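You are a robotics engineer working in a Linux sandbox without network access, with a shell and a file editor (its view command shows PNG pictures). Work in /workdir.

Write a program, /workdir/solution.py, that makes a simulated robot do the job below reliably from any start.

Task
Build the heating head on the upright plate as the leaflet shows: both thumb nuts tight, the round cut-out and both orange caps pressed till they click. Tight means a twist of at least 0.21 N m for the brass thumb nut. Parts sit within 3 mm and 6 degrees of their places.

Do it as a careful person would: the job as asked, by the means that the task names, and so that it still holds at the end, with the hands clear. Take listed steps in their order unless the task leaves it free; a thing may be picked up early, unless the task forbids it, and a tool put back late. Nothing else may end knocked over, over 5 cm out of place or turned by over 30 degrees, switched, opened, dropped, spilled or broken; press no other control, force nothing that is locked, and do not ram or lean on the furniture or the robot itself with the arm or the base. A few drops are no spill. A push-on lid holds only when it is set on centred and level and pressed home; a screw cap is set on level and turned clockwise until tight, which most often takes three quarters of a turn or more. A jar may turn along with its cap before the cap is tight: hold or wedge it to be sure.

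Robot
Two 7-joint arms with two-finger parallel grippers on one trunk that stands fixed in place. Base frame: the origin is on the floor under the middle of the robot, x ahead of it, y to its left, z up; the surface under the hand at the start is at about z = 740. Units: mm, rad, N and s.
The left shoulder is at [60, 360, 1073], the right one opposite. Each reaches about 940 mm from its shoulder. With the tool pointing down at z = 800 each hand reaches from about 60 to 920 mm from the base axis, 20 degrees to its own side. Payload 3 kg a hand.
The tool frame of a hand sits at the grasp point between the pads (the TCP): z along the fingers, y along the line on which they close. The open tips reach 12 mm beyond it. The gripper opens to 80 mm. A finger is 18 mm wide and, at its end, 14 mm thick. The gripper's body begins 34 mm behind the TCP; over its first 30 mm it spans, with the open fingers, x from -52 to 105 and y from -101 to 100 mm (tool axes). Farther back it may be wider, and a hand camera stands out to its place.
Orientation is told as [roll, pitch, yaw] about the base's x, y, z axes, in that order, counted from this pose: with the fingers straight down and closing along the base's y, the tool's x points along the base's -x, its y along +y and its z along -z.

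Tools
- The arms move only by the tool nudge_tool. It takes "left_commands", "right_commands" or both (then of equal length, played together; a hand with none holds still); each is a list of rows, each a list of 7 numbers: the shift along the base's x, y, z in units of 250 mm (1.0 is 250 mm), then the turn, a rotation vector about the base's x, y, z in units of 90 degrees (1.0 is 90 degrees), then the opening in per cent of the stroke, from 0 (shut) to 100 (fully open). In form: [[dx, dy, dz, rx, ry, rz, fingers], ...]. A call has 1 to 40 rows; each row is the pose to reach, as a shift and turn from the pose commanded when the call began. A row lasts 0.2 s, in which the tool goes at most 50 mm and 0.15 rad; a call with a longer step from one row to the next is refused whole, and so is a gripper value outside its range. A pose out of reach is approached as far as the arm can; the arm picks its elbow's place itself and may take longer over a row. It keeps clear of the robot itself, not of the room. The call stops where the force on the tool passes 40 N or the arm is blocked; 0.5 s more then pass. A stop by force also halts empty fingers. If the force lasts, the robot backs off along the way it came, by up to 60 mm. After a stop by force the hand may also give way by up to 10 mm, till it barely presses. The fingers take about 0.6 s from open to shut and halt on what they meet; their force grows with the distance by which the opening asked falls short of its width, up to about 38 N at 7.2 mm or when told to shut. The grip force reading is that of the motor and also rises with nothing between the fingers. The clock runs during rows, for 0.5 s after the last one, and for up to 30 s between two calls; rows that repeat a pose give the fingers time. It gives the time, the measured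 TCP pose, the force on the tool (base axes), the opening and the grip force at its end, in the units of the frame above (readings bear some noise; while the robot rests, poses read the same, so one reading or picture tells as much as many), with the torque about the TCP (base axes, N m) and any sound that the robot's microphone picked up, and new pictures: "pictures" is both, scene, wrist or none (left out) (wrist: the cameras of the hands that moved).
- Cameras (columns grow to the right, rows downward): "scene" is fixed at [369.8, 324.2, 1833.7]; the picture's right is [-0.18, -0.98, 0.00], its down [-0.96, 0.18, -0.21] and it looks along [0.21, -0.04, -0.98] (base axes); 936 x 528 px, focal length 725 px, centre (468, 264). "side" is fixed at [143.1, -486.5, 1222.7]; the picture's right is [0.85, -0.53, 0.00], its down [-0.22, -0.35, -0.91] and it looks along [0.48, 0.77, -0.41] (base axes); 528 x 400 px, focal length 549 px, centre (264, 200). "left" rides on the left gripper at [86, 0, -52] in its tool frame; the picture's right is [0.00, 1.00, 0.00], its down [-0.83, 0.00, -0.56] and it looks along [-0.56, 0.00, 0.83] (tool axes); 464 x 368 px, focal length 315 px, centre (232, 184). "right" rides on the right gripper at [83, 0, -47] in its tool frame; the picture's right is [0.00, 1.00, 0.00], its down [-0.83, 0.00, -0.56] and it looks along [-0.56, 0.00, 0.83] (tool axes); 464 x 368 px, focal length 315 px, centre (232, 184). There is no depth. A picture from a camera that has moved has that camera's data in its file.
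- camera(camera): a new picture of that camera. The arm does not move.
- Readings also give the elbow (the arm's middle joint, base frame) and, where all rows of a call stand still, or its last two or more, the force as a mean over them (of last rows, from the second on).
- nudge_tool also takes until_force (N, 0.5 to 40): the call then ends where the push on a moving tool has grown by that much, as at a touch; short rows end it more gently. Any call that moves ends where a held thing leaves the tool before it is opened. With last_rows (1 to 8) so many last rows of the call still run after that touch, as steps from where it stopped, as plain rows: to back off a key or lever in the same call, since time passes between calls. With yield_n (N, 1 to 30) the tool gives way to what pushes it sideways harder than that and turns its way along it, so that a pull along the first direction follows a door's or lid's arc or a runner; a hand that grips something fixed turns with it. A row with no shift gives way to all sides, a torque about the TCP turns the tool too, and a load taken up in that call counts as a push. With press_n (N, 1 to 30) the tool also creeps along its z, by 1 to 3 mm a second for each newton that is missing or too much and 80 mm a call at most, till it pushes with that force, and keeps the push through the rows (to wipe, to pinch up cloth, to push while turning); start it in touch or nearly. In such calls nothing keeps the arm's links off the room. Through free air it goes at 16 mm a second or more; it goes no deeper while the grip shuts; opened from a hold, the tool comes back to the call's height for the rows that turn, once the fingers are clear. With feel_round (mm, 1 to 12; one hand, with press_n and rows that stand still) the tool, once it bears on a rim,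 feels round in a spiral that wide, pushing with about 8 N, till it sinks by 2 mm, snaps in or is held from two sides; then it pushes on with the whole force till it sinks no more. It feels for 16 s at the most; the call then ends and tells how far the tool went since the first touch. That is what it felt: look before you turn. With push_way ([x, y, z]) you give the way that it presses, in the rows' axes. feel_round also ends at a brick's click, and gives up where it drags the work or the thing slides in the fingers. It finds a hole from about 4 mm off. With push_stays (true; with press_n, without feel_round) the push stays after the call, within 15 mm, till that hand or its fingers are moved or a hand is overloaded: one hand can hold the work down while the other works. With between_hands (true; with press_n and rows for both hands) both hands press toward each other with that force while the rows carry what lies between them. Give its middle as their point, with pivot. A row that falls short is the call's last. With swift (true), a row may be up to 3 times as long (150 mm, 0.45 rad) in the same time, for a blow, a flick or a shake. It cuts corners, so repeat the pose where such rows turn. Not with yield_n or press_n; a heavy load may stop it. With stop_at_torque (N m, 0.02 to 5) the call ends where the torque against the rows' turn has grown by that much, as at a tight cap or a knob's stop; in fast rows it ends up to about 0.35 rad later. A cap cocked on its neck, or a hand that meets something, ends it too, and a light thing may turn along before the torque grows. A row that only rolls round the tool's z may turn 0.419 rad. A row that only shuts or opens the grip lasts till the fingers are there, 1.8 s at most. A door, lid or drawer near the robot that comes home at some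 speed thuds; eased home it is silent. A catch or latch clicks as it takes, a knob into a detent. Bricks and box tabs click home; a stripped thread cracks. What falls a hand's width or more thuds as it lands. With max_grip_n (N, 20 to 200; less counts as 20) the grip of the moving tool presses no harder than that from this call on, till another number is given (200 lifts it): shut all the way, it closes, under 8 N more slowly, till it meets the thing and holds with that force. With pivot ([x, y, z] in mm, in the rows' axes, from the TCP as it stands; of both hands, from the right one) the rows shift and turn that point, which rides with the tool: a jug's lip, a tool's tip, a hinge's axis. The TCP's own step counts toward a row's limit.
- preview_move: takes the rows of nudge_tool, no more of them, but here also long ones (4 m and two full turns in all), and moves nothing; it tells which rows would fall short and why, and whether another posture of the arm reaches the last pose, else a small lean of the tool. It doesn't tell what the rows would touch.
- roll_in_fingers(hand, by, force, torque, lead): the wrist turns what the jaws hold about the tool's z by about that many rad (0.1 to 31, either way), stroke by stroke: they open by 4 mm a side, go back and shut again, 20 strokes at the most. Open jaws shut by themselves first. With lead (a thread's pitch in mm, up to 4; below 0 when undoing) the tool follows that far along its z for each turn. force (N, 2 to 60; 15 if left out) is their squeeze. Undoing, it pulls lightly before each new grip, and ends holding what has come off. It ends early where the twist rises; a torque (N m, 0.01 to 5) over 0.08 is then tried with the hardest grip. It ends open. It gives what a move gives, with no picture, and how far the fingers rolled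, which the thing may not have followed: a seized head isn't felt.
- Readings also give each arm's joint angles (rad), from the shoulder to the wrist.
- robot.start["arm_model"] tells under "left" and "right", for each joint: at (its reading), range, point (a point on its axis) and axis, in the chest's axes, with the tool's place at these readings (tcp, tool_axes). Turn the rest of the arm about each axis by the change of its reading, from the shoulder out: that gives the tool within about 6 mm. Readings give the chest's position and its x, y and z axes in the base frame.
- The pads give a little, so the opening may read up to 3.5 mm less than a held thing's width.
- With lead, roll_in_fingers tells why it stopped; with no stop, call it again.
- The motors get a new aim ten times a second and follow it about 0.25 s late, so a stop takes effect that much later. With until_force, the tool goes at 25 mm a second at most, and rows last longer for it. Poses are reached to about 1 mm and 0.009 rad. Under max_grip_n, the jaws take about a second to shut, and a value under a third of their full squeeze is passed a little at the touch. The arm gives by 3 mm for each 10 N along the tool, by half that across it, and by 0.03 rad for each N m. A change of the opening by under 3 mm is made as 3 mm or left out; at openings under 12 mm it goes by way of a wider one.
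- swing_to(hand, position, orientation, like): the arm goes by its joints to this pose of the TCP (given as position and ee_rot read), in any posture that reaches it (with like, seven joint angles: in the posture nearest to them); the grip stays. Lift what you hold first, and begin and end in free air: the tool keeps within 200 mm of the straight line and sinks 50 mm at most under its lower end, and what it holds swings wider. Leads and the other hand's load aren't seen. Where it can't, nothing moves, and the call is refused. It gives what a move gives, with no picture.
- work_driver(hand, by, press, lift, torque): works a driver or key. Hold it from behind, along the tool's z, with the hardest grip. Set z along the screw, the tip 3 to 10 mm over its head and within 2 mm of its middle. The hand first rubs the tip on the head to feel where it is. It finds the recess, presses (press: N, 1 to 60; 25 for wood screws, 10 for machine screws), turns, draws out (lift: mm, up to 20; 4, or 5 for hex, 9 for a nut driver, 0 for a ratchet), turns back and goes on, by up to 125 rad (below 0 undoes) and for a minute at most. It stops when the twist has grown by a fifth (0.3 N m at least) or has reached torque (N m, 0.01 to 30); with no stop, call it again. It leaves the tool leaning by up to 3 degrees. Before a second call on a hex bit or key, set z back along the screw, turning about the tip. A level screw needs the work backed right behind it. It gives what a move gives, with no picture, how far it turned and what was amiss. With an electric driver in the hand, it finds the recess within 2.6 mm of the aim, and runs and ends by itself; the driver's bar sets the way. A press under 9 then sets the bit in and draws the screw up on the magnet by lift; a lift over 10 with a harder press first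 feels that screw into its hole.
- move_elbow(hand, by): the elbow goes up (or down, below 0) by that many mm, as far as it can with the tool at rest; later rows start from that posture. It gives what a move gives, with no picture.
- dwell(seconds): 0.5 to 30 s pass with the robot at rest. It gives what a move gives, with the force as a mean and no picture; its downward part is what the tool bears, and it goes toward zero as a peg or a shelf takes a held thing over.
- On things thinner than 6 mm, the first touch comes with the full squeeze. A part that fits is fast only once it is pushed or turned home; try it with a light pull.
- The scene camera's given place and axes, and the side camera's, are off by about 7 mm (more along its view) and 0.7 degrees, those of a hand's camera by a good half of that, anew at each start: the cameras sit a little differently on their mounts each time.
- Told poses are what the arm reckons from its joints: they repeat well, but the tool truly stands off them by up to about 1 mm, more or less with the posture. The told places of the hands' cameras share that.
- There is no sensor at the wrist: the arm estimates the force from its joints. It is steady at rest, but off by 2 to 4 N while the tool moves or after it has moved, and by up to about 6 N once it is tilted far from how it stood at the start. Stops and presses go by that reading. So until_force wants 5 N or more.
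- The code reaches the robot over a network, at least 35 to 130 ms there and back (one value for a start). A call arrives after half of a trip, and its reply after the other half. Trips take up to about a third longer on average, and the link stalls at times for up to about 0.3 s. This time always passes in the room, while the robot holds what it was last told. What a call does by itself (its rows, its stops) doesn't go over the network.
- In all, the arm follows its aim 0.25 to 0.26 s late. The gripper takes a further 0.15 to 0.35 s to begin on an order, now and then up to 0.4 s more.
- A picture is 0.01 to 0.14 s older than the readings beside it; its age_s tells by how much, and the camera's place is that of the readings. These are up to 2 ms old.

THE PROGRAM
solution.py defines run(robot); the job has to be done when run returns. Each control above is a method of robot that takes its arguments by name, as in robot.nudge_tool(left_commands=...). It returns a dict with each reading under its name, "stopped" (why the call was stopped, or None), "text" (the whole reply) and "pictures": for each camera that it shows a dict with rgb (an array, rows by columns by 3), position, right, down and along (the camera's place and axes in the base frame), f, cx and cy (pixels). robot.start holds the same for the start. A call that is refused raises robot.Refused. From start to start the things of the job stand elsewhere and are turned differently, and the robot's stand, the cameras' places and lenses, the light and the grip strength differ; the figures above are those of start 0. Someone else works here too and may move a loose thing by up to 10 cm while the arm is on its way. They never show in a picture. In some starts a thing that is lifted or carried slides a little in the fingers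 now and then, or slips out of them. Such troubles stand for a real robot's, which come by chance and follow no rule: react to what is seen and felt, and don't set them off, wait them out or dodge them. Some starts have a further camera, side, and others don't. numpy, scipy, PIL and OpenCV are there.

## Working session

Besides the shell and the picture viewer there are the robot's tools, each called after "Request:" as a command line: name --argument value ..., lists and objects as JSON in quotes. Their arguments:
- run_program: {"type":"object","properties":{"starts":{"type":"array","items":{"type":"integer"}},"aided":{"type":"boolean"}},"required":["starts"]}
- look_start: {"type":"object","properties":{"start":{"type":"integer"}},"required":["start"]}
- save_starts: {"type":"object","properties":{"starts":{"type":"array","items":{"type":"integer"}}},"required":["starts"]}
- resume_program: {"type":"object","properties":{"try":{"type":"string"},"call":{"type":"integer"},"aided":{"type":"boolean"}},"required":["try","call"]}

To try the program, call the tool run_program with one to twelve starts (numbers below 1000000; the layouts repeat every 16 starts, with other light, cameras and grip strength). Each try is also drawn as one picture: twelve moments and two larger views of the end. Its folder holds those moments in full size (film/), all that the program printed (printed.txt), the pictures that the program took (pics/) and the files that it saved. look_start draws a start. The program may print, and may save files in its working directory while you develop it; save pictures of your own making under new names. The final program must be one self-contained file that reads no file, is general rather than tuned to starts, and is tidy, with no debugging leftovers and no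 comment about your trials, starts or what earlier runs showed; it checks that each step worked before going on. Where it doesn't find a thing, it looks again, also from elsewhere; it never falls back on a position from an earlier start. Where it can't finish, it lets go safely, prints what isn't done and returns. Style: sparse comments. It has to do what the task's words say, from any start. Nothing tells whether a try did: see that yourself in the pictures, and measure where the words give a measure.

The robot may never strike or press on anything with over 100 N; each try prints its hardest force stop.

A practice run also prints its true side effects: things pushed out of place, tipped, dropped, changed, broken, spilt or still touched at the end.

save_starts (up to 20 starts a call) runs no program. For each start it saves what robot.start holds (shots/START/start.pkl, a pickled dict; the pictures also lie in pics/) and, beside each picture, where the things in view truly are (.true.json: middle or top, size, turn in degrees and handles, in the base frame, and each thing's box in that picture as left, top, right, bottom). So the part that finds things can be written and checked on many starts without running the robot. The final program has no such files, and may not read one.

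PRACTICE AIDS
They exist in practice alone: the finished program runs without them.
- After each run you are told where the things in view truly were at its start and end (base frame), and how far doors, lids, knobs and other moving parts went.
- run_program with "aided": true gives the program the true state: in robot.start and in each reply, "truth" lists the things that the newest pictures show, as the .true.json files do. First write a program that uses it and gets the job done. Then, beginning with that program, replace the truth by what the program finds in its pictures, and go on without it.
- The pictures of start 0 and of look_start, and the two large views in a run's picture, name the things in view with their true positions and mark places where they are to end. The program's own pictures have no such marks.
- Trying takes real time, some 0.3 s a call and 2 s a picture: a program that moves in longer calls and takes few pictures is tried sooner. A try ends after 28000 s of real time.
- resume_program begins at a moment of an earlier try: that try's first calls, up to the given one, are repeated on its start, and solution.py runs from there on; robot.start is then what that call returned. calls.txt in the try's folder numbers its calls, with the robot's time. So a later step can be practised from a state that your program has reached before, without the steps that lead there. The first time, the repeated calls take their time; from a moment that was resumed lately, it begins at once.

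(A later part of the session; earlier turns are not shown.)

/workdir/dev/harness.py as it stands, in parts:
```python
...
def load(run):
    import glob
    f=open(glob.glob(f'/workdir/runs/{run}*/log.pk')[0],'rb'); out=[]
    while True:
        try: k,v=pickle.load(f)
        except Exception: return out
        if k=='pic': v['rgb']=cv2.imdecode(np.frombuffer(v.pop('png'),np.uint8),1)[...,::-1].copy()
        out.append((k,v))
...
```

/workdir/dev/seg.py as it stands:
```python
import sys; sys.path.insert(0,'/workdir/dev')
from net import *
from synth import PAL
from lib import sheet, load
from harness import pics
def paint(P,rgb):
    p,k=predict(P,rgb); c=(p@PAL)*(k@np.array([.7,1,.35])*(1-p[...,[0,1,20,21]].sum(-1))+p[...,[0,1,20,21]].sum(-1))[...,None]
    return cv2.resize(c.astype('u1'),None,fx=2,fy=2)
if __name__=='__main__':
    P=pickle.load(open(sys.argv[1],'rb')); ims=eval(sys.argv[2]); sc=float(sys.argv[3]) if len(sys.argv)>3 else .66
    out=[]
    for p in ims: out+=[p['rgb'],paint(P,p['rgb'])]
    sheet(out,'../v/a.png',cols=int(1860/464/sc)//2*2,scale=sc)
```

```bash
cd /workdir/dev; cat net.py; cat synth.py
```

```text
import os; os.environ['OPENBLAS_NUM_THREADS']='1'
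import sys,time,pickle,glob
import numpy as np, cv2
cv2.setNumThreads(1)
from scipy.linalg.blas import sgemm
f4=np.float32
NC=22
C1,C2,C3,C4=24,32,40,40
SHAPES=dict(stem=(9,12,C1),e1=(9,C1,C1),dn2=(1,4*C1,C2),e2=(9,C2,C2),dn3=(1,4*C2,C3),e3=(9,C3,C3),dn4=(1,4*C3,C4),e4=(9,C4,C4),f4=(9,C4,C4),
            up3=(1,C4,C3),d3=(9,C3,C3),up2=(1,C3,C2),d2=(9,C2,C2),up1=(1,C2,C1),d1=(9,C1,32),head=(1,32,NC+3))
def init(r):
    P={}
    for k,(t,a,b) in SHAPES.items():
        g=.5 if k[0] in 'ef' or k in('d3','d2') or k[:2]=='up' else 1
        P[k]=(r.normal(0,g*np.sqrt(2/(t*a)),(t,a,b))).astype(f4); P[k+'b']=np.zeros(b,f4)
    return P
def s2d(x): n,h,w,c=x.shape; return x.reshape(n,h//2,2,w//2,2,c).transpose(0,1,3,2,4,5).reshape(n,h//2,w//2,4*c)
def d2s(x): n,h,w,c=x.shape; return x.reshape(n,h,w,2,2,c//4).transpose(0,1,3,2,4,5).reshape(n,2*h,2*w,c//4)
def padflat(x):
    n,h,w,c=x.shape; m=n*(h+1)*(w+1); b=np.zeros((m+2*(w+2),c),f4); b[w+2:w+2+m].reshape(n,h+1,w+1,c)[:,:h,:w]=x; return b,m
def offs(w): return [(dy*(w+1)+dx) for dy in range(3) for dx in range(3)]
CH=1024
class Net:
    def __init__(s,P): s.P=P; s.G={k:np.zeros_like(v) for k,v in P.items()}
    def conv(s,k,x):
        W=s.P[k]; n,h,w,c=x.shape
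        if len(W)==1:
            x=np.ascontiguousarray(x).reshape(-1,c); s.c[k]=x; y=x@W[0]; y+=s.P[k+'b']; return y.reshape(n,h,w,-1)
        b,m=padflat(x); s.c[k]=b; y=np.empty((m,W.shape[2]),f4); y[:]=s.P[k+'b']; O=offs(w); ch=min(CH,900000//(W.shape[1]*W.shape[2]))
        for a in range(0,m,ch):
            e=min(m,a+ch); yy=y[a:e].T
            for t,o in enumerate(O): sgemm(1.,W[t].T,b[a+o:e+o].T,1.,yy,overwrite_c=1)
        return y.reshape(n,h+1,w+1,-1)[:,:h,:w]
    def back(s,k,g,need=True):
        W=s.P[k]; n,h,w,c=g.shape; b=s.c[k]; G=s.G[k]
        if len(W)==1:
            g=np.ascontiguousarray(g).reshape(-1,c); G[0]+=b.T@g; s.G[k+'b']+=np.ones(len(g),f4)@g; return (g@W[0].T).reshape(n,h,w,-1)
        gb,m=padflat(g); O=offs(w); s.G[k+'b']+=np.ones(len(gb),f4)@gb; y=np.zeros((m,W.shape[1]),f4) if need else None; WT=np.ascontiguousarray(W.transpose(0,2,1)); ch=min(CH,900000//(W.shape[1]*W.shape[2]))
        for a in range(0,m,ch):
            e=min(m,a+ch); gg=gb[a+w+2:e+w+2].T
            for t,o in enumerate(O): sgemm(1.,gg,b[a+o:e+o].T,1.,G[t].T,trans_b=1,overwrite_c=1)
            if need:
                yy=y[a:e].T
                for t,o in enumerate(O): sgemm(1.,WT[8-t].T,gb[a+o:e+o].T,1.,yy,overwrite_c=1)
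        return y.reshape(n,h+1,w+1,-1)[:,:h,:w] if need else None
    def relu(s,k,y): y=np.maximum(y,f4(0)); s.c[k+'r']=y; return y
    def res(s,k,x): return s.relu(k,s.conv(k,x)+x)
    def up(s,k,x,e):
        y=s.conv(k,x); n,h,w,c=y.shape; return (e.reshape(n,h,2,w,2,c)+y[:,:,None,:,None]).reshape(e.shape)
    def forward(s,x):
        s.c={}
        e1=s.res('e1',s.relu('stem',s.conv('stem',s2d(x))))
        e2=s.res('e2',s.relu('dn2',s.conv('dn2',s2d(e1))))
        e3=s.res('e3',s.relu('dn3',s.conv('dn3',s2d(e2))))
        e4=s.res('f4',s.res('e4',s.relu('dn4',s.conv('dn4',s2d(e3)))))
        d=s.res('d2',s.up('up2',s.res('d3',s.up('up3',e4,e3)),e2))
        return s.conv('head',s.relu('d1',s.conv('d1',s.up('up1',d,e1))))
    def backward(s,g):
        R=lambda k,g:g*(s.c[k+'r']>0)
        def res(k,g): g=R(k,g); return s.back(k,g)+g
        def pool(g): g=g[:,::2]+g[:,1::2]; return g[:,:,::2]+g[:,:,1::2]
        g1=s.back('d1',R('d1',s.back('head',g)))
        g2=res('d2',s.back('up1',pool(g1))); g3=res('d3',s.back('up2',pool(g2)))
        g=res('e4',res('f4',s.back('up3',pool(g3))))
        g=res('e3',d2s(s.back('dn4',R('dn4',g)))+g3)
        g=res('e2',d2s(s.back('dn3',R('dn3',g)))+g2)
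        g=res('e1',d2s(s.back('dn2',R('dn2',g)))+g1)
        s.back('stem',R('stem',g),False)
MIX=np.array([[1,1,1],[6,-6,0],[3,3,-6]],f4).T
def features(rgb): return np.log((rgb.astype(f4)+30)/np.array([170,160,145],f4))@MIX
def softmax(z): z=np.exp(z-z.max(-1,keepdims=True)); return z/z.sum(-1,keepdims=True)
def predict(P,rgb):
    z=Net(P).forward(features(rgb)[None])[0]; return softmax(z[...,:NC]),softmax(z[...,NC:])
NOISE=np.random.default_rng(0).normal(size=(512,512,4)).astype(f4)
def augment(im,r,real=False):
    x=im.astype(f4)
    if r.random()<(.25 if real else .7): x=cv2.GaussianBlur(x,(0,0),r.uniform(.3,1.0 if real else 1.45))
    if r.random()<(.1 if real else .35): x=cv2.addWeighted(x,1+(k:=r.uniform(.2,1)),cv2.GaussianBlur(x,(0,0),r.uniform(.7,1.5)),-k,0)
    k=.7 if real else 1; sat=1+r.normal(0,.08*k); M=(np.eye(3)*sat+(1-sat)/3)*np.exp(r.normal(0,.022*k,3)+r.normal(0,.035*k)*np.array([1,0,-1])+r.normal(0,.12*k))
    x=cv2.transform(x,np.c_[M.T,np.full(3,r.normal(0,5*k))]); h,w=x.shape[:2]; a,b=r.integers(0,512-h,2); n=NOISE[a:a+h,b:b+w]
    n=n[...,:3]*f4(r.uniform(0,1))+n[...,3:]*f4(r.uniform(.3,1))
    if r.random()<.5: n=cv2.GaussianBlur(n,(0,0),r.uniform(.4,.8))*f4(1.5)
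    x+=n*f4(r.uniform(0,1)**1.5*(3 if real else 5.5)); return x.clip(0,255)
CW=np.array([.35,.7,.6,.8,2.2,.6,1.2,1.8,1.8,1.5,2,1,.8,1,1.6,2.6,1.2,2,1.8,1.8,.35,.7,0],f4)
class Data:
    def __init__(s,pattern,r,n=6): s.pat,s.r,s.n,s.pool=pattern,r,n,[]
    def get(s):
        if not s.pool:
            F=glob.glob(s.pat)
            for f in s.r.permutation(F)[:s.n]: s.pool+=pickle.load(open(f,'rb'))
            s.pool=[s.pool[i] for i in s.r.permutation(len(s.pool))]
        a,b=s.pool.pop(); return cv2.imdecode(np.frombuffer(a,'u1'),1),cv2.imdecode(np.frombuffer(b,'u1'),0)
CELL={}
def example(im,lab,r,n,real=False):
    x=augment(im,r,real); a,b=r.integers(0,im.shape[0]-n+1,2); x=x[a:a+n,b:b+n]; lab=lab[2*a:2*(a+n),2*b:2*(b+n)]
    if r.random()<.5: x=x[:,::-1]; lab=lab[:,::-1]
    if n not in CELL: i=np.arange(2*n)//4; CELL[n]=(i[:,None]*(n//2)+i)
    m=(n//2)**2; cls=np.minimum(lab//3,NC); c=np.bincount((CELL[n]*(NC+1)+cls).ravel(),minlength=m*(NC+1)).reshape(m,NC+1).astype(f4)/16
    k=np.bincount((CELL[n]*4+np.where((cls<2)|(cls>=20),3,lab%3)).ravel(),minlength=m*4).reshape(m,4).astype(f4)/16
    w=cv2.dilate((c@CW).reshape(n//2,n//2),np.ones((3,3),'u1')).ravel()*(c[:,NC]==0)
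    return features(x),c[:,:NC],k[:,:3],w
def ns(G):
    A=G/(np.linalg.norm(G)+1e-12); t=A.shape[0]>A.shape[1]
    if t: A=A.T
    for _ in range(5): B=A@A.T; A=3.4445*A+(-4.775*B+2.0315*B@B)@A
    return A.T if t else A
def quant(W,step):
    s=np.maximum(np.sqrt((W**2).mean())*step,1e-6); return np.round(W/s).clip(-127,127)*s
def train(out,minutes,lr,start=None,realp=0.,seed=0,batch=8,n=112,qstep=0,wd=.02):
    r=np.random.default_rng(seed); P=pickle.load(open(start,'rb')) if start else init(r); net=Net(P); O={}
    D=Data('/workdir/data/syn_*.pkl',r); DR=Data('/workdir/data/real_*.pkl',r); t0=time.process_time(); step=0; acc=np.zeros(3); last=0; one=np.ones(NC,f4)
    while (fr:=(time.process_time()-t0)/60/minutes)<1:
        step+=1; a=lr*min(step/100,1,(1-fr)/.7+.01)
        if qstep and fr>.5: net.P={k:(quant(v,qstep).astype(f4) if v.ndim==3 else v) for k,v in P.items()}
        for j in range(batch):
            real=r.random()<realp; x,c,k,w=example(*(DR if real else D).get(),r,n,real)
            z=net.forward(x[None]); sh=z.shape; z=z.reshape(-1,NC+3); e=np.exp(z.clip(-30,30)); p=e[:,:NC]/(e[:,:NC]@one)[:,None]; q=e[:,NC:]/(e[:,NC:]@one[:3])[:,None]; ks=(k@one[:3])[:,None]
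            g=np.empty_like(z); g[:,:NC]=p-c; g[:,NC:]=(q*ks-k)*(1+k[:,2:])*f4(.7); g*=w[:,None]/f4(len(w)*batch); g+=z*f4(2e-6/len(w)/batch); net.backward(g.reshape(sh))
            if j<3: acc+=((w@(c*np.log((c+1e-9)/(p+1e-9)))).sum()/len(w),(w@(k*np.log((k+1e-9)/(q*ks+1e-9)))).sum()/len(w),1)
        gn=np.sqrt(sum((g**2).sum() for g in net.G.values())); ref=gn if step==1 else .98*ref+.02*min(gn,3*ref); sc=f4(min(1,1.5*ref/gn))
        for k in SHAPES:
            g=np.vstack([net.G[k].reshape(-1,SHAPES[k][2]),net.G[k+'b']])*sc; net.G[k][:]=0; net.G[k+'b'][:]=0
            if step==1: O[k]=dict(M=g*0,V=g*0,L=g@g.T,R=g.T@g,QL=np.eye(len(g),dtype=f4),QR=np.eye(g.shape[1],dtype=f4))
            o=O[k]; o['M']+=(g-o['M'])*f4(.06); QL,QR=o['QL'],o['QR']; h=QL.T@g@QR; o['V']+=(h*h-o['V'])*f4(.01); v=o['V']/f4(1-.99**step)
            u=QL@((QL.T@o['M']@QR)/(np.sqrt(v+v.mean()*f4(1e-7))+f4(1e-12)))@QR.T*f4(a)
            P[k]-=u[:-1].reshape(P[k].shape)+f4(a*wd)*P[k]; P[k+'b']-=u[-1]
            o['L']+=(g@g.T-o['L'])*f4(.01); o['R']+=(g.T@g-o['R'])*f4(.01)
            if step%(10 if step<200 else 50)==3:
                NL,NR=(np.linalg.eigh(o[x].astype(float))[1].astype(f4) for x in 'LR'); o['V']=((NL.T@QL)**2)@o['V']@((QR.T@NR)**2); o['QL'],o['QR']=NL,NR
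        if time.time()-last>min(120,minutes*12):
            last=time.time(); print(f'{fr:.2f} step {step} loss {acc[0]/acc[2]:.4f} {acc[1]/acc[2]:.4f}',flush=True); acc[:]=0; pickle.dump(P,open(out,'wb'))
    pickle.dump(P,open(out,'wb'))
if __name__=='__main__': train(**eval('dict('+sys.argv[1]+')'))
import os; os.environ['OPENBLAS_NUM_THREADS']='1'
import sys,time,pickle; sys.path.insert(0,'/workdir/src'); sys.path.insert(0,'/workdir/dev')
from a_shapes import *
import a_shapes as S
f4=np.float32
# name: (srgb colour, metal, gloss, colour jitter, texture)
MAT=dict(table=((170,158,135),0,0,.025,'cloud'),wood=((170,122,70),0,.02,.07,'grain'),pad=((168,117,62),0,.03,.06,'spots'),base=((88,47,34),0,.05,.08,'cloud'),
 alu=((152,150,152),.55,.3,.04,'alu'),holder=((160,156,154),.4,.2,.04,'alu'),steel=((150,148,150),.6,.6,.04,'alu'),zinc=((165,170,163),.85,1.,.04,'speck'),washer=((150,154,150),.8,1.,.04,'alu'),
 brass=((170,122,28),.8,.9,.08,None),flange=((40,37,37),0,.06,.05,'cloud'),tube=((24,23,21),0,.05,.05,None),black=((30,29,28),0,.08,.05,None),rubber=((42,40,39),0,.01,.04,None),
 finger=((185,186,188),0,.05,.04,None),blue=((30,52,130),0,.15,.10,None),orange=((210,90,38),0,.08,.07,None),red=((185,30,36),0,.08,.08,None),button=((135,22,24),0,.08,.08,None),
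 cream=((175,155,115),0,.05,.04,None),white=((195,190,182),0,.1,.03,None),yellow=((170,172,25),0,.08,.08,None),green=((22,135,72),0,.08,.08,None),paper=((200,194,190),0,0,.03,'leaflet'),card=((190,184,180),0,0,.03,None),
 tape=((175,168,162),0,0,.04,'text'),wall=((180,175,172),0,0,.06,'cloud'),floor=((40,110,90),0,0,.2,'patch'),bench=((32,32,36),0,.02,.1,None),robot=((205,205,208),0,.15,.04,None),
 clip=((205,155,25),0,.06,.06,None),junk0=((0,0,0),0,.1,0,None),junk1=((0,0,0),0,.1,0,None),junk2=((0,0,0),.5,.5,0,None))
MI={k:i for i,k in enumerate(MAT)}; TEX=[v[4] for v in MAT.values()]
def nrm(T):
    N=np.cross(T[:,1]-T[:,0],T[:,2]-T[:,0]); return N/(np.linalg.norm(N,axis=1,keepdims=True)+1e-12)
class Vis:
    def __init__(s,*pieces,crease=.8):
        s.T=np.concatenate([m.triangles for m,_ in pieces]); s.mat=np.concatenate([np.full(len(m.triangles),MI[n]) for m,n in pieces])
        N=nrm(s.T); V=np.repeat(N[:,None],3,1).reshape(-1,3); key=np.unique(np.round(s.T.reshape(-1,3),2),axis=0,return_inverse=True)[1].ravel()
        out=V.copy(); o=np.argsort(key); 
        if crease<1:
          for g in np.split(o,np.flatnonzero(np.diff(key[o]))+1):
            n=V[g]; u=np.unique(np.round(n,3),axis=0); out[g]=((n@u.T)>crease)@u
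        s.N=(out/np.linalg.norm(out,axis=1,keepdims=True)).reshape(-1,3,3)
        P=s.T.reshape(-1,3); s.c=(P.min(0)+P.max(0))/2; s.r=np.linalg.norm(P-s.c,axis=1).max()
W='background'
def La(profile,count=24): return lathe(W,profile,count=count)
def ring(r,h,bore,cb,c): return La([(cb,0),(r-c,0),(r,c),(r,h-c),(r-c,h),(cb,h),(bore,h-(cb-bore)),(bore,cb-bore),(cb,0)])
def Bx(x,y,z0,z1,c=0,at=(0,0)): return prism(rectangle(x,y,c)+at,z0,z1,W)
def holed(hx,hy,z0,z1,holes,corner=0):
    """plate with holes (x,y,outline,depth or None)"""
    out=[band(loop(rectangle(hx,hy,corner),z0),loop(rectangle(hx,hy,corner),z1),W,0)]
    holes=sorted(holes,key=lambda h:h[0]); cuts=[-hy]+[(a[0]+a[1][:,1].max()+b[0]+b[1][:,1].min())/2 for a,b in zip(holes,holes[1:])]+[hy]
    for (y,o,depth),lo,hi in zip(holes,cuts,cuts[1:]):
        R=rectangle(hx,hy,corner); R=np.c_[R[:,0],R[:,1].clip(lo,hi)]
        if corner: R[np.isclose(R[:,1],lo)&(lo>-hy),0]=np.sign(R[np.isclose(R[:,1],lo)&(lo>-hy),0])*hx; R[np.isclose(R[:,1],hi)&(hi<hy),0]=np.sign(R[np.isclose(R[:,1],hi)&(hi<hy),0])*hx
        c=o.mean(0)+(0,y); I=o+(0,y); ang=lambda P:np.arctan2(P[:,1]-c[1],P[:,0]-c[0])
        A=np.unique(np.round(np.r_[ang(R),ang(I)],6))
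        def hit(P):
            d=np.c_[np.cos(A),np.sin(A)]; e=np.roll(P,-1,0)-P; k=np.abs(e).sum(1)>1e-9; n=np.c_[e[:,1],-e[:,0]][k]; den=d@n.T
            return c+d*np.where(den>1e-9,((P[k]-c)*n).sum(1)/np.where(den>1e-9,den,1),1e9).min(1)[:,None]
        O,J=hit(R),hit(I); zb=z0 if depth is None else z1-depth
        out+=[band(loop(O,z1),loop(J,z1),W,0),band(loop(I,z1),loop(I,zb),W,0)]
        out+=[band(loop(J,z0),loop(O,z0),W,0)] if depth is None else [lid(I,zb,W,0),lid(R,z0,W,0,False)]
    return join(out)
C16=lambda r:circle(r,20)*1.008
def rivets(pts,z): return join([La([(3.2,z),(2.6,z+.7),(1.2,z+1.1),(0,z+1.2)],10).at(shift(x,y)) for x,y in pts])
def knurl():
    o=circle(14,72)*np.where(np.arange(72)%3==0,.955,1.003)[:,None]
    return band(loop(o*.96,5),loop(o,5.7),W,0)+band(loop(o,5.7),loop(o,14.3),W,0)+band(loop(o,14.3),loop(o*.96,15),W,0)+band(loop(o*.96,15),loop(circle(3.7,72),15),W,0)+band(loop(circle(7,72),5),loop(o*.96,5),W,0)
def sub(m,name): k=m.labels//3==CLASSES.index(name); return Mesh(m.triangles[k],m.labels[k])
def tagvis():
    r=circle(8); b=np.vstack([r[18:],r[:7],[(-19,8),(-19,-8)]]); A=np.arctan2(b[:,1],b[:,0]); A=np.unique(np.r_[A,np.linspace(-3.1,3.1,20)]); d=np.c_[np.cos(A),np.sin(A)]
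    e=np.roll(b,-1,0)-b; n=np.c_[e[:,1],-e[:,0]]; den=d@n.T; O=d*np.where(den>1e-9,(b*n).sum(1)/np.where(den>1e-9,den,1),1e9).min(1)[:,None]; J=d*3.4
    blade=join([band(loop(O,0),loop(O,1.8),W,0),band(loop(O,1.8),loop(J,1.8),W,0),band(loop(J,1.8),loop(J,0),W,0),band(loop(J,0),loop(O,0),W,0)])
    F=shift(z=5)@turn(Y,90*DEG); o=rectangle(5,6,2.5)
    sl=join([lid(o*.75,-38,W,0,False),band(loop(o*.75,-38),loop(o,-36.8),W,0),band(loop(o,-36.8),loop(o,-20.2),W,0),band(loop(o,-20.2),loop(o*.75,-19),W,0),lid(o*.75,-19,W,0)])
    return Vis((blade,'brass'),(sl.at(F),'yellow'),(Bx(5.1,1.6,-38.1,-18.9).at(F),'green'))
H4=lambda:[(y,C16(r),None) for y,r in four_holes(3.5,5.4)]
side=lambda r,x,y,z:lid(circle(r,16),0,W,0).at(shift(x,y,z)@turn(Y,np.sign(x)*90*DEG))
VIS=dict(
 plate=Vis((holed(11,70,-100,0,[(-37,C16(3.5),32),(37,C16(4),25),(0,rectangle(4.5,23.5,3),63)]),'alu'),(sub(MESHES['plate'],'rod'),'zinc'),(side(7,-11.05,37,-14),'red'),(join([side(3.7,x,y,-55) for x in(-11.05,11.05) for y in(-41,41)]),'black')),
 holder=Vis((holed(21.5,80.5,10,40,[(0,rectangle(11.4,70.5),25)]),'holder'),(Bx(45,95,0,10,1.5),'base'),(rivets([(x,y) for x in(-36,36) for y in(-86,86)],10),'washer'),(Bx(6,36,10,10.1,0,(-33,0)),'tape')),
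 rack=Vis((holed(24,80,0,34,[(y,C16(r)-(4,0),d) for y,r,d in[(-62,4.8,8),(-22,4.8,8),(22,3.8,20),(62,3.4,28)]]).at(shift(-24))+holed(24,80,0,34,[(0,rectangle(4.7,24)+(6,0),30)]).at(shift(24)),'wood'),(rivets([(34,-66),(34,66)],34),'washer')),
< truncated lines 199-280 >
...         q=np.abs(apply(inverse(F),[*xy,0])[:2])-(hx,hy)
            if q.max()<-3 and rad<30 and z: return z
            if q.max()<rad*.7: return None
        return 740
    def spot(rad,near=None):
        for t in range(30):
            xy=near+r.normal(0,25,2) if near is not None and t<10 else hot+r.normal(0,38,2) if r.random()<(.55 if rad<30 else .25) else np.array([r.uniform(320,860),r.uniform(-140,880)])
            z=ground(xy,rad)
            if z and all(np.hypot(*(xy-c))>(rad+q)*(.55 if max(rad,q)>50 else .95) for c,q in taken): break
        taken.append((xy,rad)); return xy,z or 740
    es=jit(r,.4,.6) if k<8 else jit(r,.15,.1); dz=r.normal(0,.8)
    for i,(n,y,z) in enumerate(ORDER):
        F=P@(es if n in('element','bead','cap') else np.eye(4))@shift(0,y,z+(dz if n in('element','bead','cap') else 0))@jit(r,.2,.2 if n in('shield','pad','flange','element') else 1)
        if n=='tag': F=F@turn(Z,r.normal(0,.07))
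        elif n not in('element','shield','pad','flange'): F=F@turn(Z,r.uniform(0,7))
        if i<k:
            if i==k-1 and r.random()<.25: F=F@shift(z=r.uniform(0,max(3,48-z) if n!='element' else 30))@jit(r,0,2 if n in('shield','pad','flange','element') else 6)
            I.append((n,F)); foci.append((apply(F,VIS[n].c),1+3*(i>=k-2)))
        elif i==k and mode=='hold': held=(n,F)
        else:
            if n=='element' and r.random()<.9: F=RK@shift(30,0,4)@jit(r,.5,1.5)
            elif n=='bush' and r.random()<.7: F=RK@shift(-28,-22 if y>0 else -62,26)@jit(r,.2,1)
            elif n in('tag','washer') and r.random()<.15: F=B@shift(26,50 if n=='tag' else -50,16)@turn(Z,r.normal(0,.2))
            else: F=loose(n,r,*spot(VIS[n].r*(1 if VIS[n].r>50 else .8),B[:2,3] if n in('tag','washer') and r.random()<.75 else None))
            I.append((n,F)); lo.append((n,F))
    for n in r.choice(['bead','spacer','washer','nut','cutout','bush','cap','link','sensor','tag','washer','cutout','spacer'],r.integers(0,9)):
        F=loose(n,r,*spot(VIS[n].r*.8)); I.append((n,F)); lo.append((n,F))
    junk=[]
    for n in list(r.choice(['knob','clip','motor','sink'],r.integers(0,4)))+[f'junk{j}' for j in r.integers(0,40,r.integers(0,4))]:
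        xy,z=spot(VIS[n].r); F=shift(*xy,z)@turn(Z,r.uniform(0,7)); I.append((n,F)); junk.append((n,F))
    if r.random()<.5: I+=[('bench',shift(r.uniform(60,160),r.uniform(0,500),740)),('robot',shift(60,r.uniform(200,500),765))]
    if r.random()<.2: I.append(('robot',shift(r.uniform(300,700),r.uniform(-300,-100),r.uniform(800,1000))@jit(r,0,60)))
    yaw=r.uniform(-np.pi,np.pi) if r.random()<.6 else r.choice([0,90,-90])*DEG+r.normal(0,.1); width=r.choice([80,r.uniform(0,80)]); M=MOUNT@jit(r,2,.8)
    if mode in('look','plate') or (mode=='grasp' and not lo):
        u=r.random()
        if mode=='plate': T=apply(P,(0,r.uniform(-65,65),r.uniform(-10,55))); d=r.uniform(100,260)
        elif u<.62 and lo:
            n,F=lo[r.integers(len(lo))]; T=apply(F,VIS[n].c+r.uniform(-1,1,3)*np.ptp(VIS[n].T.reshape(-1,3),axis=0)*.4); d=r.uniform(100,400)
        elif u<.70 and junk: n,F=junk[0]; T=apply(F,VIS[n].c); d=r.uniform(130,450)
        else:
            F,s=[(P@shift(z=-60),(40,80,50)),(RK@shift(z=30),(50,80,20)),(B@shift(z=8),(50,85,2)),(LF@turn(Y,-60*DEG)@shift(80),(100,220,1)),(shift(600,400,740),(450,700,1))][r.choice(5,p=[.25,.15,.15,.3,.15])]
            T=apply(F,r.uniform(-1,1,3)*s); d=r.uniform(130,480)
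        R=turn(Z,yaw)@turn(Y,r.uniform(-28,40)*DEG)@turn(X,r.normal(0,.1))@R0
        ray=unit([r.uniform(-.6,.6),r.uniform(-.45,.45),1]); H=R.copy(); H[:3,3]=T-apply(R@M,ray*d); foc=[T]
    else:
        n,F=held if held else lo[r.integers(len(lo))]
        up=F[2,2]>.7; flat=n in('shield','pad','flange')
        if held:
            tilt=r.choice([0,r.normal(0,.25)],p=[.7,.3]) if n not in('cap','cutout') else r.choice([-45*DEG+r.normal(0,.2),r.normal(0,.3)],p=[.75,.25])
            gy=r.choice([-90,90])*DEG if flat else r.choice([0,180])*DEG if n in('element','tag') else r.choice([yaw,np.pi/2,-np.pi/2])
            gz=dict(element=r.uniform(100,122),link=r.uniform(30,42),sensor=r.uniform(37,48),washer=r.uniform(10,12.5),bush=r.uniform(17,26)).get(n,r.uniform(11.5,19))
            if n in('cap','cutout'): gz=r.uniform(8,20)
            F=F if flat or n in('element','tag') else pose(F[:3,3])
            G=shift(r.uniform(-32,-24) if n=='tag' else 0,r.normal(0,15) if flat else 0,gz)@turn(Z,gy)@turn(Y,tilt)@R0@shift(r.normal(0,1.5),r.normal(0,.2))@turn(Y,r.normal(0,.06))
            if r.random()<.65: F=shift(r.normal(0,2),r.normal(0,2))@F; F[2,3]=max(F[2,3],(853+(57 if n not in('element','link','sensor','cutout') else 0)))+r.uniform(-8,25)
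            else: xy,z=spot(20); F=shift(*xy,z+r.choice([r.uniform(0,30),r.uniform(30,220)]))@turn(Z,r.uniform(0,7))@turn(Y,r.choice([0,r.uniform(-1.6,1.6)]) if n in('cap','cutout') else r.normal(0,.1))@pose(rotation=F[:3,:3])
            H=F@G; width=WIDTH[n]-r.uniform(0,2); I.append((n,F@turn(Z,0 if flat or n in('element','tag') else r.normal(0,.1)+gy)))
            foc=[apply(F,VIS[n].c+r.uniform(-1,1,3)*np.ptp(VIS[n].T.reshape(-1,3),axis=0)*.45),apply(F,(0,0,r.uniform(-15,5))),H[:3,3]]
        else:
            c=apply(F,VIS[n].c); H=shift(*(c+r.normal(0,2,3)))@shift(z=r.uniform(5,50)+(50 if n=='element' else 0))@turn(Z,yaw)@turn(Y,r.choice([0,r.uniform(-.5,.9)]))@R0
            width=min(80,WIDTH[n]+r.uniform(4,40)); foc=[c,c,H[:3,3]]
    fn=f'finger{r.integers(12)}'; I+=[(fn,H@shift(y=width/2)),(fn,H@turn(Z,np.pi)@shift(y=width/2))]
    if r.random()<.12: foc=foc+[apply(H,(0,r.choice([-1,1])*(width/2+4),3))]*2
    return I,H@M,foc
GRID={}
def render(I,CAM,f,centre,size,r,ss=2):
    """centre: principal point in crop pixel coordinates"""
    inv=inverse(CAM); w,h=size[0]*ss,size[1]*ss; F=f*ss; c=(np.array(centre)+.5)*ss-.5
    pl=np.array([(1,0,c[0]/F),(-1,0,(w-c[0])/F),(0,1,c[1]/F),(0,-1,(h-c[1])/F)]); pl/=np.linalg.norm(pl,axis=1,keepdims=True)
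    I=[(n,A,inv@A) for n,A in I]; I=[(n,A,Q) for n,A,Q in I if (pl@apply(Q,VIS[n].c)).min()>-VIS[n].r]
    u,v=np.meshgrid(np.arange(w,dtype=f4),np.arange(h,dtype=f4)); ray=np.stack([(u-f4(c[0]))/f4(F),(v-f4(c[1]))/f4(F),np.ones_like(u)],-1).reshape(-1,3)@CAM[:3,:3].T.astype(f4); eye=CAM[:3,3].astype(f4)
    t=(740-eye[2])/np.minimum(ray[:,2],-.02); Pw=eye+ray*t[:,None]; mat=np.zeros(w*h,int); N=np.zeros((w*h,3),f4); N[:,2]=1
    mat[Pw[:,0]>r.uniform(1000,1150)]=MI['wall']; mat[Pw[:,1]>r.uniform(900,1050)]=MI['wall']; mat[Pw[:,0]<r.uniform(150,300)]=MI[r.choice(['floor','bench','wall'])]
    L=Pw.copy(); lab=np.zeros(w*h,'u1'); isf=np.zeros(w*h,bool)
    if I:
        T=np.concatenate([apply(Q,VIS[n].T) for n,A,Q in I]); idx,iz=rasterize(T,F,c,(w,h)); idx=idx.ravel(); iz=iz.ravel(); k=np.flatnonzero((idx>=0)&(iz*t>.999)); ti=idx[k]
        used,ti=np.unique(ti,return_inverse=True); Tw=apply(CAM,T[used]); Nw=np.concatenate([VIS[n].N@A[:3,:3].T for n,A,Q in I])[used]
        own=np.concatenate([np.full(len(VIS[n].T),i) for i,(n,A,Q) in enumerate(I)])[used]
        Pw[k]=eye+ray[k]/iz[k,None].astype(f4); mat[k]=np.concatenate([VIS[n].mat for n,A,Q in I])[used][ti]
        E=np.stack([Tw[:,1]-Tw[:,0],Tw[:,2]-Tw[:,0],nrm(Tw)],1); G=np.linalg.solve(E,np.stack([Nw[:,1]-Nw[:,0],Nw[:,2]-Nw[:,0],0*Nw[:,0]],1)).astype(f4)
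        N[k]=Nw[:,0].astype(f4)[ti]+np.einsum('ni,nij->nj',Pw[k]-Tw[:,0].astype(f4)[ti],G[ti]); o=own[ti]
        for i in np.unique(own):
            q=k[o==i]; n,A,_=I[i]; A=inverse(A@shift(z=5)@turn(Y,-60*DEG) if n=='leaflet' else A); L[q]=apply(A,Pw[q]); isf[q]=n.startswith('finger')
        idx,iz=rasterize(np.concatenate([apply(Q,LAB[n].triangles) for n,A,Q in I]),F,c,(w,h)); idx=idx.ravel(); k=np.flatnonzero((idx>=0)&(iz.ravel()*t>.999)); lab[k]=np.concatenate([LAB[n].labels for n,A,Q in I])[idx[k]]
    col=np.array([m[0] for m in MAT.values()],f4)/255
    for j in('junk0','junk1'): col[MI[j]]=np.array([(30,140,60),(200,200,200),(30,30,32),(120,120,125),(90,45,35),(20,90,50),(220,215,200),(190,30,30),(205,160,30)][r.integers(9)])/255*r.uniform(.8,1.1)
    col[MI['junk2']]=r.uniform(.4,.7)
    J=np.array([m[3] for m in MAT.values()])[:,None]; col=(col*np.exp(r.normal(0,1,col.shape)*J*.55+r.normal(0,.06,(len(col),1))))**2.2
    if r.random()<.15: col[0]*=np.exp(r.normal(0,.05,3)+r.normal(0,.25))
    met=(np.array([m[1] for m in MAT.values()])*r.uniform(.6,1.3,len(col))).clip(0,1).astype(f4); glo=(np.array([m[2] for m in MAT.values()])*r.uniform(.3,1.6,len(col))).astype(f4)
    alb=col.astype(f4)[mat]; dist=np.median(np.linalg.norm(Pw[::97]-eye,axis=1))
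    for m in np.flatnonzero(np.bincount(mat)):
        tx=TEX[m]
        if not tx: continue
        q=np.flatnonzero(mat==m); x,y,z=L[q].T; a,b=r.uniform(0,256,2); g=1
        if tx=='cloud': s=r.uniform(.15,.6); g=1+r.uniform(.02,.1)*samp(NZ,(x+z)*s+a,(y+z*.7)*s+b)
        elif tx=='patch': alb[q[samp(NZ,x*.3+a,y*.3+b)>.3]]=.3
        elif tx=='grain': g=1+r.uniform(.04,.17)*samp(NZ,(x+z)*r.uniform(.8,2.5)+a+y*r.normal(0,.15),y*.2+b)
        elif tx=='spots': g=1-r.uniform(.05,.2)*(samp(N1,(x+z)*1.3+a,(y+z)*1.3+b)-.6).clip(0)+.04*samp(NZ,x+a,y+b)
        elif tx=='alu':
            g=1+r.uniform(0,.05)*samp(NZ,(x+z)*2+a,(y+z*.3)*2+b); s=r.choice([.03,.1,.3])*(np.abs(N[q,2])>.9)+.02
            N[q,0]+=s*samp(NZ,(x+z)*2+b,y*.7+a); N[q,1]+=s*samp(NZ,(x+z)*2+a,y*.7+b)
        elif tx=='speck':
            g=1+r.uniform(.05,.25)*samp(N1,(x-y)*3+a,z*r.uniform(1.5,4)+b); N[q,2]+=r.choice([.05,.15,.4])*np.sin(z*r.uniform(4,6.5)); N[q,0]+=.12*samp(N1,(x-y)*3+b,z*3+a)
        elif tx=='text': g=samp(TXT,(36-y)*4,(-27-x)*4,cv2.BORDER_REPLICATE)
        elif tx=='leaflet':
            c3=samp(LEAFS[min(2,int(dist/150))],(y+210)*2.5,x*2.5,cv2.BORDER_REPLICATE); c3[z<-.5]=r.uniform(.7,1); alb[q]*=c3[:,r.permutation(3)] if r.random()<.08 else c3; continue
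        alb[q]*=np.asarray(g,f4).clip(.05)[...,None]
    N/=np.sqrt((N*N).sum(1))[:,None]; ray/=np.sqrt((ray*ray).sum(1))[:,None]; dn=(ray*N).sum(1); Rf=ray-2*dn[:,None]*N
    Ls=np.c_[r.normal(0,.6,(3,2)),np.ones(3)]; Ls[2]=-ray[len(ray)//2]+r.normal(0,.3,3)
    if r.random()<.25: Ls[0]=ray[len(ray)//2+w//2]*(1,1,-1)+r.normal(0,.15,3)
    Ls=(Ls/np.linalg.norm(Ls,axis=1,keepdims=True)).astype(f4); kl=(r.uniform(0,1,3)*(.6,.4,.3)).astype(f4); amb=r.uniform(.35,1); hs=r.uniform(.2,.45)
    shade=(amb*(1-hs+hs*N[:,2])+(N@Ls.T).clip(0)@kl)/(amb+Ls[:,2].clip(0)@kl)
    tint=np.exp(r.normal(0,.03,3)+np.array([.06,0,-.1])*r.uniform(0,1.5)).astype(f4); shade=shade[:,None]*(1+(tint-1)*(1-N[:,2:]))
    up=1/(1+np.exp(-Rf[:,2:]*f4(r.uniform(3,12)))); env=(col[0]/col[0].mean()*r.uniform(.45,1.05)).astype(f4)*(1-up)+up*(r.uniform(.5,1.3)+(r.uniform(-.45,.3))*Rf[:,2:].clip(0))*np.exp(r.normal(0,.03,3)).astype(f4)
    a,b=r.uniform(0,256,2); env*=np.exp(r.uniform(.05,.35)*samp(NZ,Rf[:,0]*25+Rf[:,2]*15+a,Rf[:,1]*25+b))[:,None]
    spec=np.exp((Rf@Ls.T-1)*np.exp(r.uniform(np.log(8),np.log(90),3)).astype(f4))@(r.uniform(0,1,3)*(9,5,1.5)).astype(f4)
    mm=met[mat][:,None]; gg=glo[mat][:,None]
    img=alb*((1-mm)*shade+mm*(env+gg*spec[:,None]))+(1-mm)*gg*(.12*spec[:,None]+.04*env*(1+4*(1+dn[:,None]).clip(0,1)**3))*(mm<.1)
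    hz=Pw[:,2].reshape(h,w); ppm=F/dist; hz=np.where(isf.reshape(h,w),np.median(hz),hz).astype(f4); ao=np.ones((h,w),f4); small=cv2.resize(hz,(w//4,h//4),interpolation=cv2.INTER_NEAREST)
    for rad,kk in((r.uniform(1.5,4),r.uniform(.1,.6)),(r.uniform(6,16),r.uniform(.15,.9))):
        acc=np.zeros_like(small); n=12; sh=r.normal(0,.4,2)
        for j in range(n):
            d=rad*ppm/4*np.sqrt((j+.5)/n)*1.5; dx,dy=d*(np.cos(j*2.4)+sh[0]),d*(np.sin(j*2.4)+sh[1])
            dz=cv2.warpAffine(small,np.array([[1,0,dx],[0,1,dy]]),small.shape[::-1],flags=cv2.INTER_NEAREST,borderMode=cv2.BORDER_REPLICATE)-small
            acc+=(dz/rad).clip(0,1)/(1+(dz/rad/6)**2)
        acc=cv2.GaussianBlur(acc/n,(0,0),max(.5,rad*ppm/4*.22)); ao*=1-kk*cv2.resize(acc,(w,h))*(.4+.6*np.abs(N[:,2]).reshape(h,w)+.3)
    ao=ao.ravel().clip(.12); ao[isf]=r.uniform(.6,1.3)
    hole=(lab%3==2)&~np.isin(mat,[MI[k] for k in('red','black','steel','zinc','tube')])|(lab%3==2)&np.isin(lab//3,[CLASSES.index(k) for k in('spacer','shield')])&(mat!=MI['zinc'])
    ao[hole]*=np.where(np.isin(lab[hole]//3,[14,15]),r.uniform(.5,1),r.uniform(.08,.6))
    s=r.uniform(.05,.25); a,b=r.uniform(0,256,2); sd=samp(NZ,(Pw[:,0]+Pw[:,2]*.4)*s+a,(Pw[:,1]-Pw[:,2]*.3)*s+b); ao*=1-r.uniform(0,.5)/(1+np.exp(-(sd-r.normal(.3,.5))*r.uniform(1,7)))
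    img*=ao[:,None]*f4(np.exp(r.normal(0.03,.15))); img=img.clip(0); p=r.uniform(2,5); img=(img/(1+img**p)**(1/p))**f4(1/2.2); img=img.reshape(h,w,3)
    if ss>1:
        box=cv2.resize(img,size,interpolation=cv2.INTER_AREA)
        if r.random()<.4: ch=(np.indices(size[::-1]).sum(0)%2==0)[...,None] if r.random()<.0 else None; box=.5*box+.25*(img[::2,::2]+img[1::2,1::2])
        img=box
    return (img*255+.5).clip(0,255).astype('u1'),lab.reshape(h,w)
def sample(r,size=144):
    while True:
        I,CAM,foc=scene(r)
        if CAM[2,3]<780 or (np.abs(CAM[:3,3]-(655,300,850))<(45,95,85)).all() or apply(inverse(I[4][1]@turn(Y,-60*DEG)),CAM[:3,3])[2]<40: continue
        out=[]; f=314.7*np.exp(r.normal(0,.04))
        for T in [foc[j] for j in r.permutation(len(foc))[:1+(r.random()<.3)]]:
            q=apply(inverse(CAM),T)
            if q[2]<40: continue
            uv=q[:2]/q[2]*f+(231.5,183.5)+r.normal(0,14,2); o=(uv-size/2).clip(-10,(474-size,385-size))
            out.append(render(I,CAM,f,(231.5,183.5)-o,(size,size),r))
        if out: return out
PAL=np.random.default_rng(3).integers(40,255,(22,3)); PAL[0]=0
PAL[1:]=[(70,70,70),(120,50,30),(150,150,190),(0,255,255),(170,120,60),(90,0,120),(255,0,0),(255,200,0),(0,60,255),(255,0,255),(120,200,160),(255,150,90),(60,110,90),(170,255,0),(255,150,200),(255,255,0),(0,200,0),(255,255,255),(255,100,0),(100,100,160),(200,0,100)]
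def colour(lab): return (PAL[lab//3]*np.array([.7,1,.35])[lab%3][...,None]).astype('u1')
if __name__=='__main__':
    if sys.argv[1]=='show':
        from lib import sheet
        r=np.random.default_rng(int(sys.argv[2])); t=time.time(); o=[]
        while len(o)<72: o+=sample(r)
        print((time.time()-t)/len(o)); sheet([a for a,b in o[:72]],'../v/a.png',cols=12); sheet([colour(b)[::2,::2] for a,b in o[:72]],'../v/b.png',cols=12)
    else:
        r=np.random.default_rng(int(sys.argv[2])); os.makedirs('/workdir/data',exist_ok=True)
        for s in range(int(sys.argv[3])):
            o=[]
            while len(o)<1000:
                try: o+=[(cv2.imencode('.jpg',a,[cv2.IMWRITE_JPEG_QUALITY,98,cv2.IMWRITE_JPEG_SAMPLING_FACTOR,cv2.IMWRITE_JPEG_SAMPLING_FACTOR_444])[1].tobytes(),cv2.imencode('.png',b)[1].tobytes()) for a,b in sample(r)]
                except np.linalg.LinAlgError: pass
            pickle.dump(o,open(f'/workdir/data/tmp{sys.argv[2]}','wb')); os.rename(f'/workdir/data/tmp{sys.argv[2]}',f'/workdir/data/syn_{sys.argv[2]}_{s}.pkl')
```

```bash
cd /workdir/dev; python3 seg.py n1.pkl "[pics('011_start24')[k] for k in range(12)]"; tail -2 /tmp/n1.log
```

```text
0.17 step 4872 loss 0.3067 0.1326
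0.22 step 6095 loss 0.2980 0.1272
```

View /workdir/v/a.png

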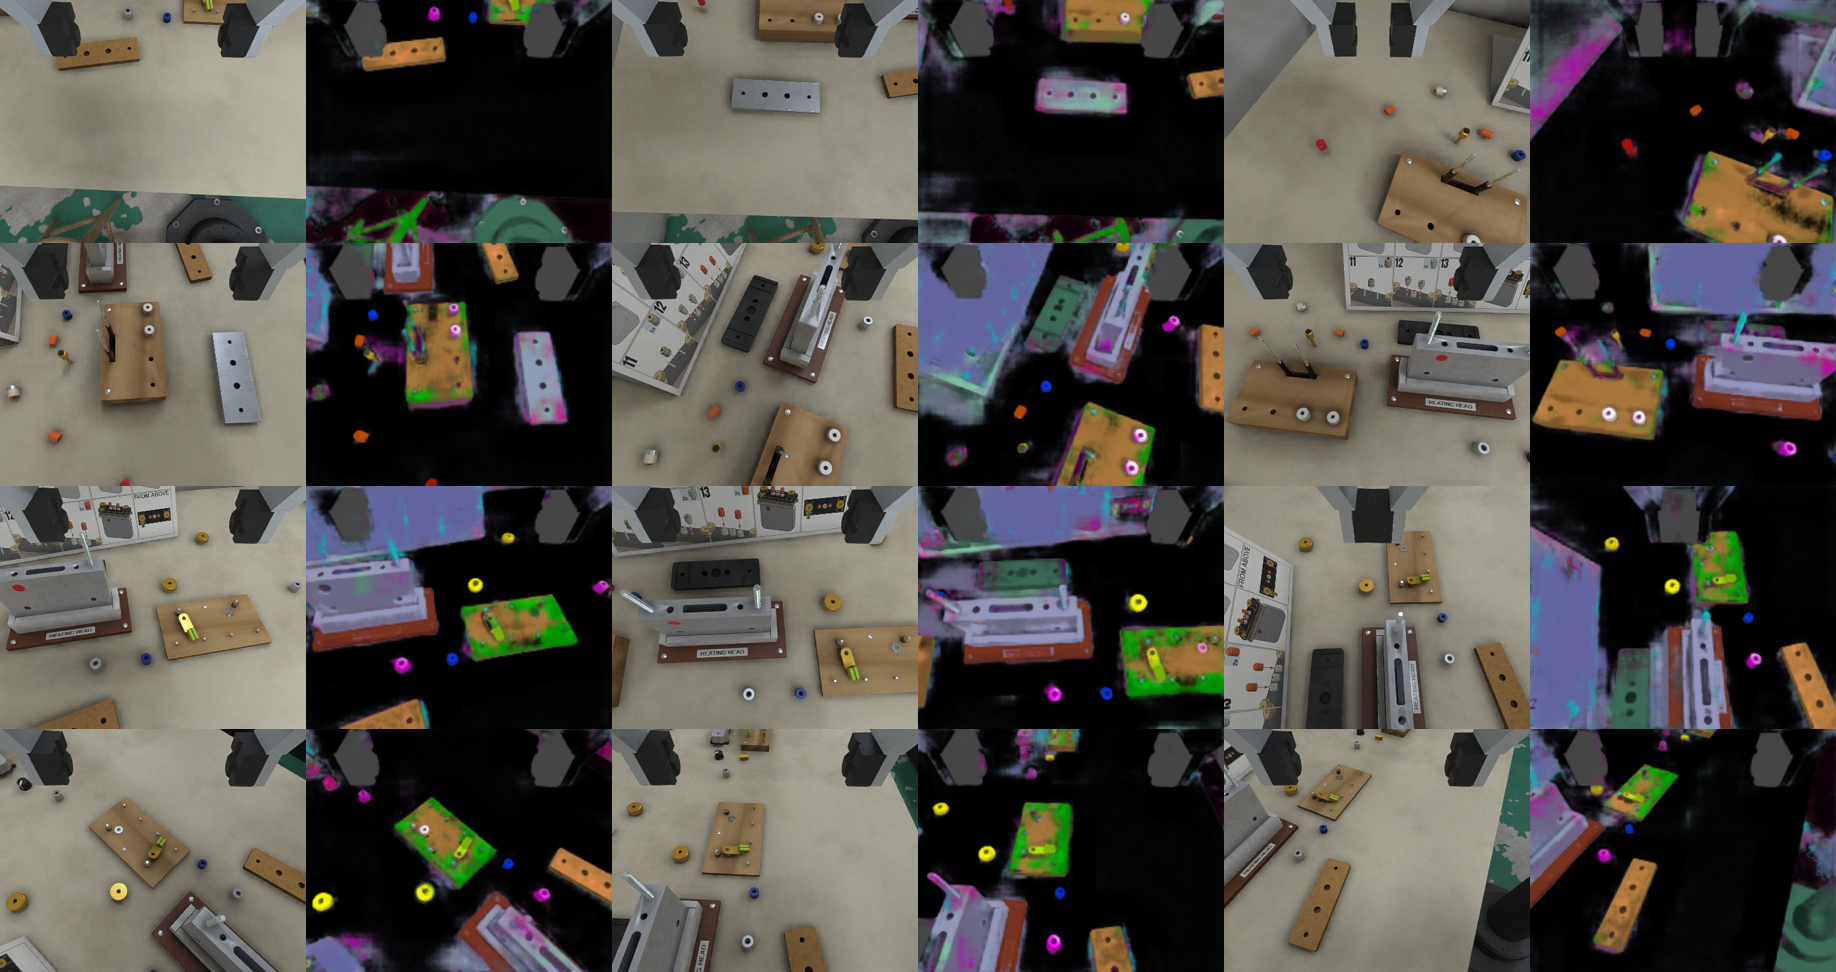

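```bash
cd /workdir; ls runs; ls runs/008*; tail -5 runs/008*/calls.txt; tail -12 runs/008*/calls.log; python3 - <<'E'
import json,glob
for f in glob.glob('shots/0/pics/*scene*.true.json'):
    d=json.load(open(f))
    print(type(d))
    for t in (d if isinstance(d,list) else d.get('things',d)): print({k:v for k,v in t.items() if k!='box'})
E
```

```text
002_start0
003_start0
004_start5
005_start0
006_start1
006_start10
006_start3
006_start6
006_start8
006_start9
007_start0
008_start0
009_start0
010_start16
010_start17
010_start18
010_start19
010_start20
010_start21
010_start22
010_start23
011_start16
011_start17
011_start18
011_start21
011_start24
011_start25
011_start26
011_start27
011_start28
011_start29
011_start30
011_start31
calls.log
calls.txt
film
film.png
log.pk
pics
printed.txt
solution.py
72 78.5 s camera
73 79.8 s nudge_tool
74 80.0 s camera
75 81.4 s nudge_tool
76 81.6 s camera
69 t=76 l 1r d=(-0.6 0.0 -0.1) g=0.0  -> (654.7 263.5 900.1) rot(0.009 0.000 -1.570) F(-0.2 -0.6 -0.2) w=11.7 gf=38 
# pic over
70 camera left
71 t=78 l 10r d=(0.5 0.1 -38.1) g=0.0 until_force=6 -> (655.6 263.7 876.6) rot(-0.002 0.001 -1.571) F(-1.7 -0.3 0.3) w=11.7 gf=38 stopped in row 9 (left hand): the force on the tool changed by as much as was asked; the commanded pose now lies on the row's line, as far along as the tool got
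# pic down
72 camera left
73 t=80 l 2r d=(0.0 0.0 0.0) g=22.0  -> (654.7 263.7 876.6) rot(-0.002 0.001 -1.571) F(-1.3 -0.5 0.0) w=21.8 gf=0 
# pic open
74 camera left
75 t=81 l 4r d=(0.0 0.0 40.0) g=22.0  -> (654.9 263.8 916.0) rot(-0.002 0.001 -1.571) F(-0.9 -0.4 -0.6) w=21.8 gf=0 
# pic left
76 camera left
<class 'dict'>
{'name': 'hairpin heating element', 'centre': [632.0, 525.0, 804.0], 'size': [46.0, 8.0, 120.0], 'yaw': -90.0, 'tilt': 0, 'foot_top_z': [744.0, 864.0]}
{'name': 'brass heat sensor', 'centre': [522.0, 412.0, 763.0], 'size': [13.0, 13.0, 46.0], 'yaw': 21.0, 'tilt': 0, 'foot_top_z': [740.0, 786.0]}
{'name': 'red thermal link', 'centre': [477.0, 520.0, 758.0], 'size': [13.0, 13.0, 37.0], 'yaw': 118.0, 'tilt': 0, 'foot_top_z': [740.0, 777.0]}
{'name': 'blue ceramic bead', 'centre': [684.0, 158.0, 746.0], 'size': [15.0, 15.0, 13.0], 'yaw': -140.0, 'tilt': 0, 'foot_top_z': [740.0, 753.0]}
{'name': 'steel spacer', 'centre': [758.0, 261.0, 749.0], 'size': [16.0, 16.0, 18.0], 'yaw': -62.0, 'tilt': 0, 'foot_top_z': [740.0, 758.0]}
{'name': 'white ceramic bush', 'centre': [574.0, 503.0, 775.0], 'size': [15.0, 15.0, 19.0], 'yaw': -90.0, 'tilt': 0, 'foot_top_z': [766.0, 785.0]}
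{'name': 'blue ceramic bead', 'centre': [655.0, -139.0, 746.0], 'size': [15.0, 15.0, 13.0], 'yaw': -8.0, 'tilt': 0, 'foot_top_z': [740.0, 753.0]}
{'name': 'steel spacer', 'centre': [642.0, 156.0, 757.0], 'size': [16.0, 16.0, 18.0], 'yaw': 92.0, 'tilt': 0, 'foot_top_z': [748.0, 766.0]}
{'name': 'white ceramic bush', 'centre': [574.0, 463.0, 775.0], 'size': [15.0, 15.0, 19.0], 'yaw': -90.0, 'tilt': 0, 'foot_top_z': [766.0, 785.0]}
{'name': 'steel heat shield', 'centre': [722.0, 548.0, 746.0], 'size': [148.0, 53.0, 12.0], 'yaw': -91.0, 'tilt': 0, 'foot_top_z': [740.0, 752.0]}
{'name': 'brown insulating pad', 'centre': [571.0, 252.0, 745.0], 'size': [144.0, 44.0, 10.0], 'yaw': 95.0, 'tilt': 0, 'foot_top_z': [740.0, 750.0]}
{'name': 'black flange', 'centre': [744.0, 29.0, 746.0], 'size': [148.0, 50.0, 13.0], 'yaw': 40.0, 'tilt': 0, 'foot_top_z': [740.0, 753.0]}
{'name': 'yellow earth tag', 'centre': [605.0, 83.0, 753.0], 'size': [16.0, 46.0, 10.0], 'yaw': -102.0, 'tilt': 0, 'foot_top_z': [748.0, 758.0]}
{'name': 'steel washer', 'centre': [632.0, 38.0, 749.0], 'size': [16.0, 15.0, 2.0], 'yaw': -94.0, 'tilt': 0, 'foot_top_z': [748.0, 750.0]}
{'name': 'brass thumb nut', 'centre': [507.0, -10.0, 747.0], 'size': [28.0, 28.0, 15.0], 'yaw': -165.0, 'tilt': 0, 'foot_top_z': [740.0, 755.0]}
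{'name': 'orange terminal cap', 'centre': [714.0, 417.0, 746.0], 'size': [13.0, 13.0, 16.0], 'yaw': -75.0, 'tilt': 90, 'foot_top_z': [740.0, 753.0]}
```

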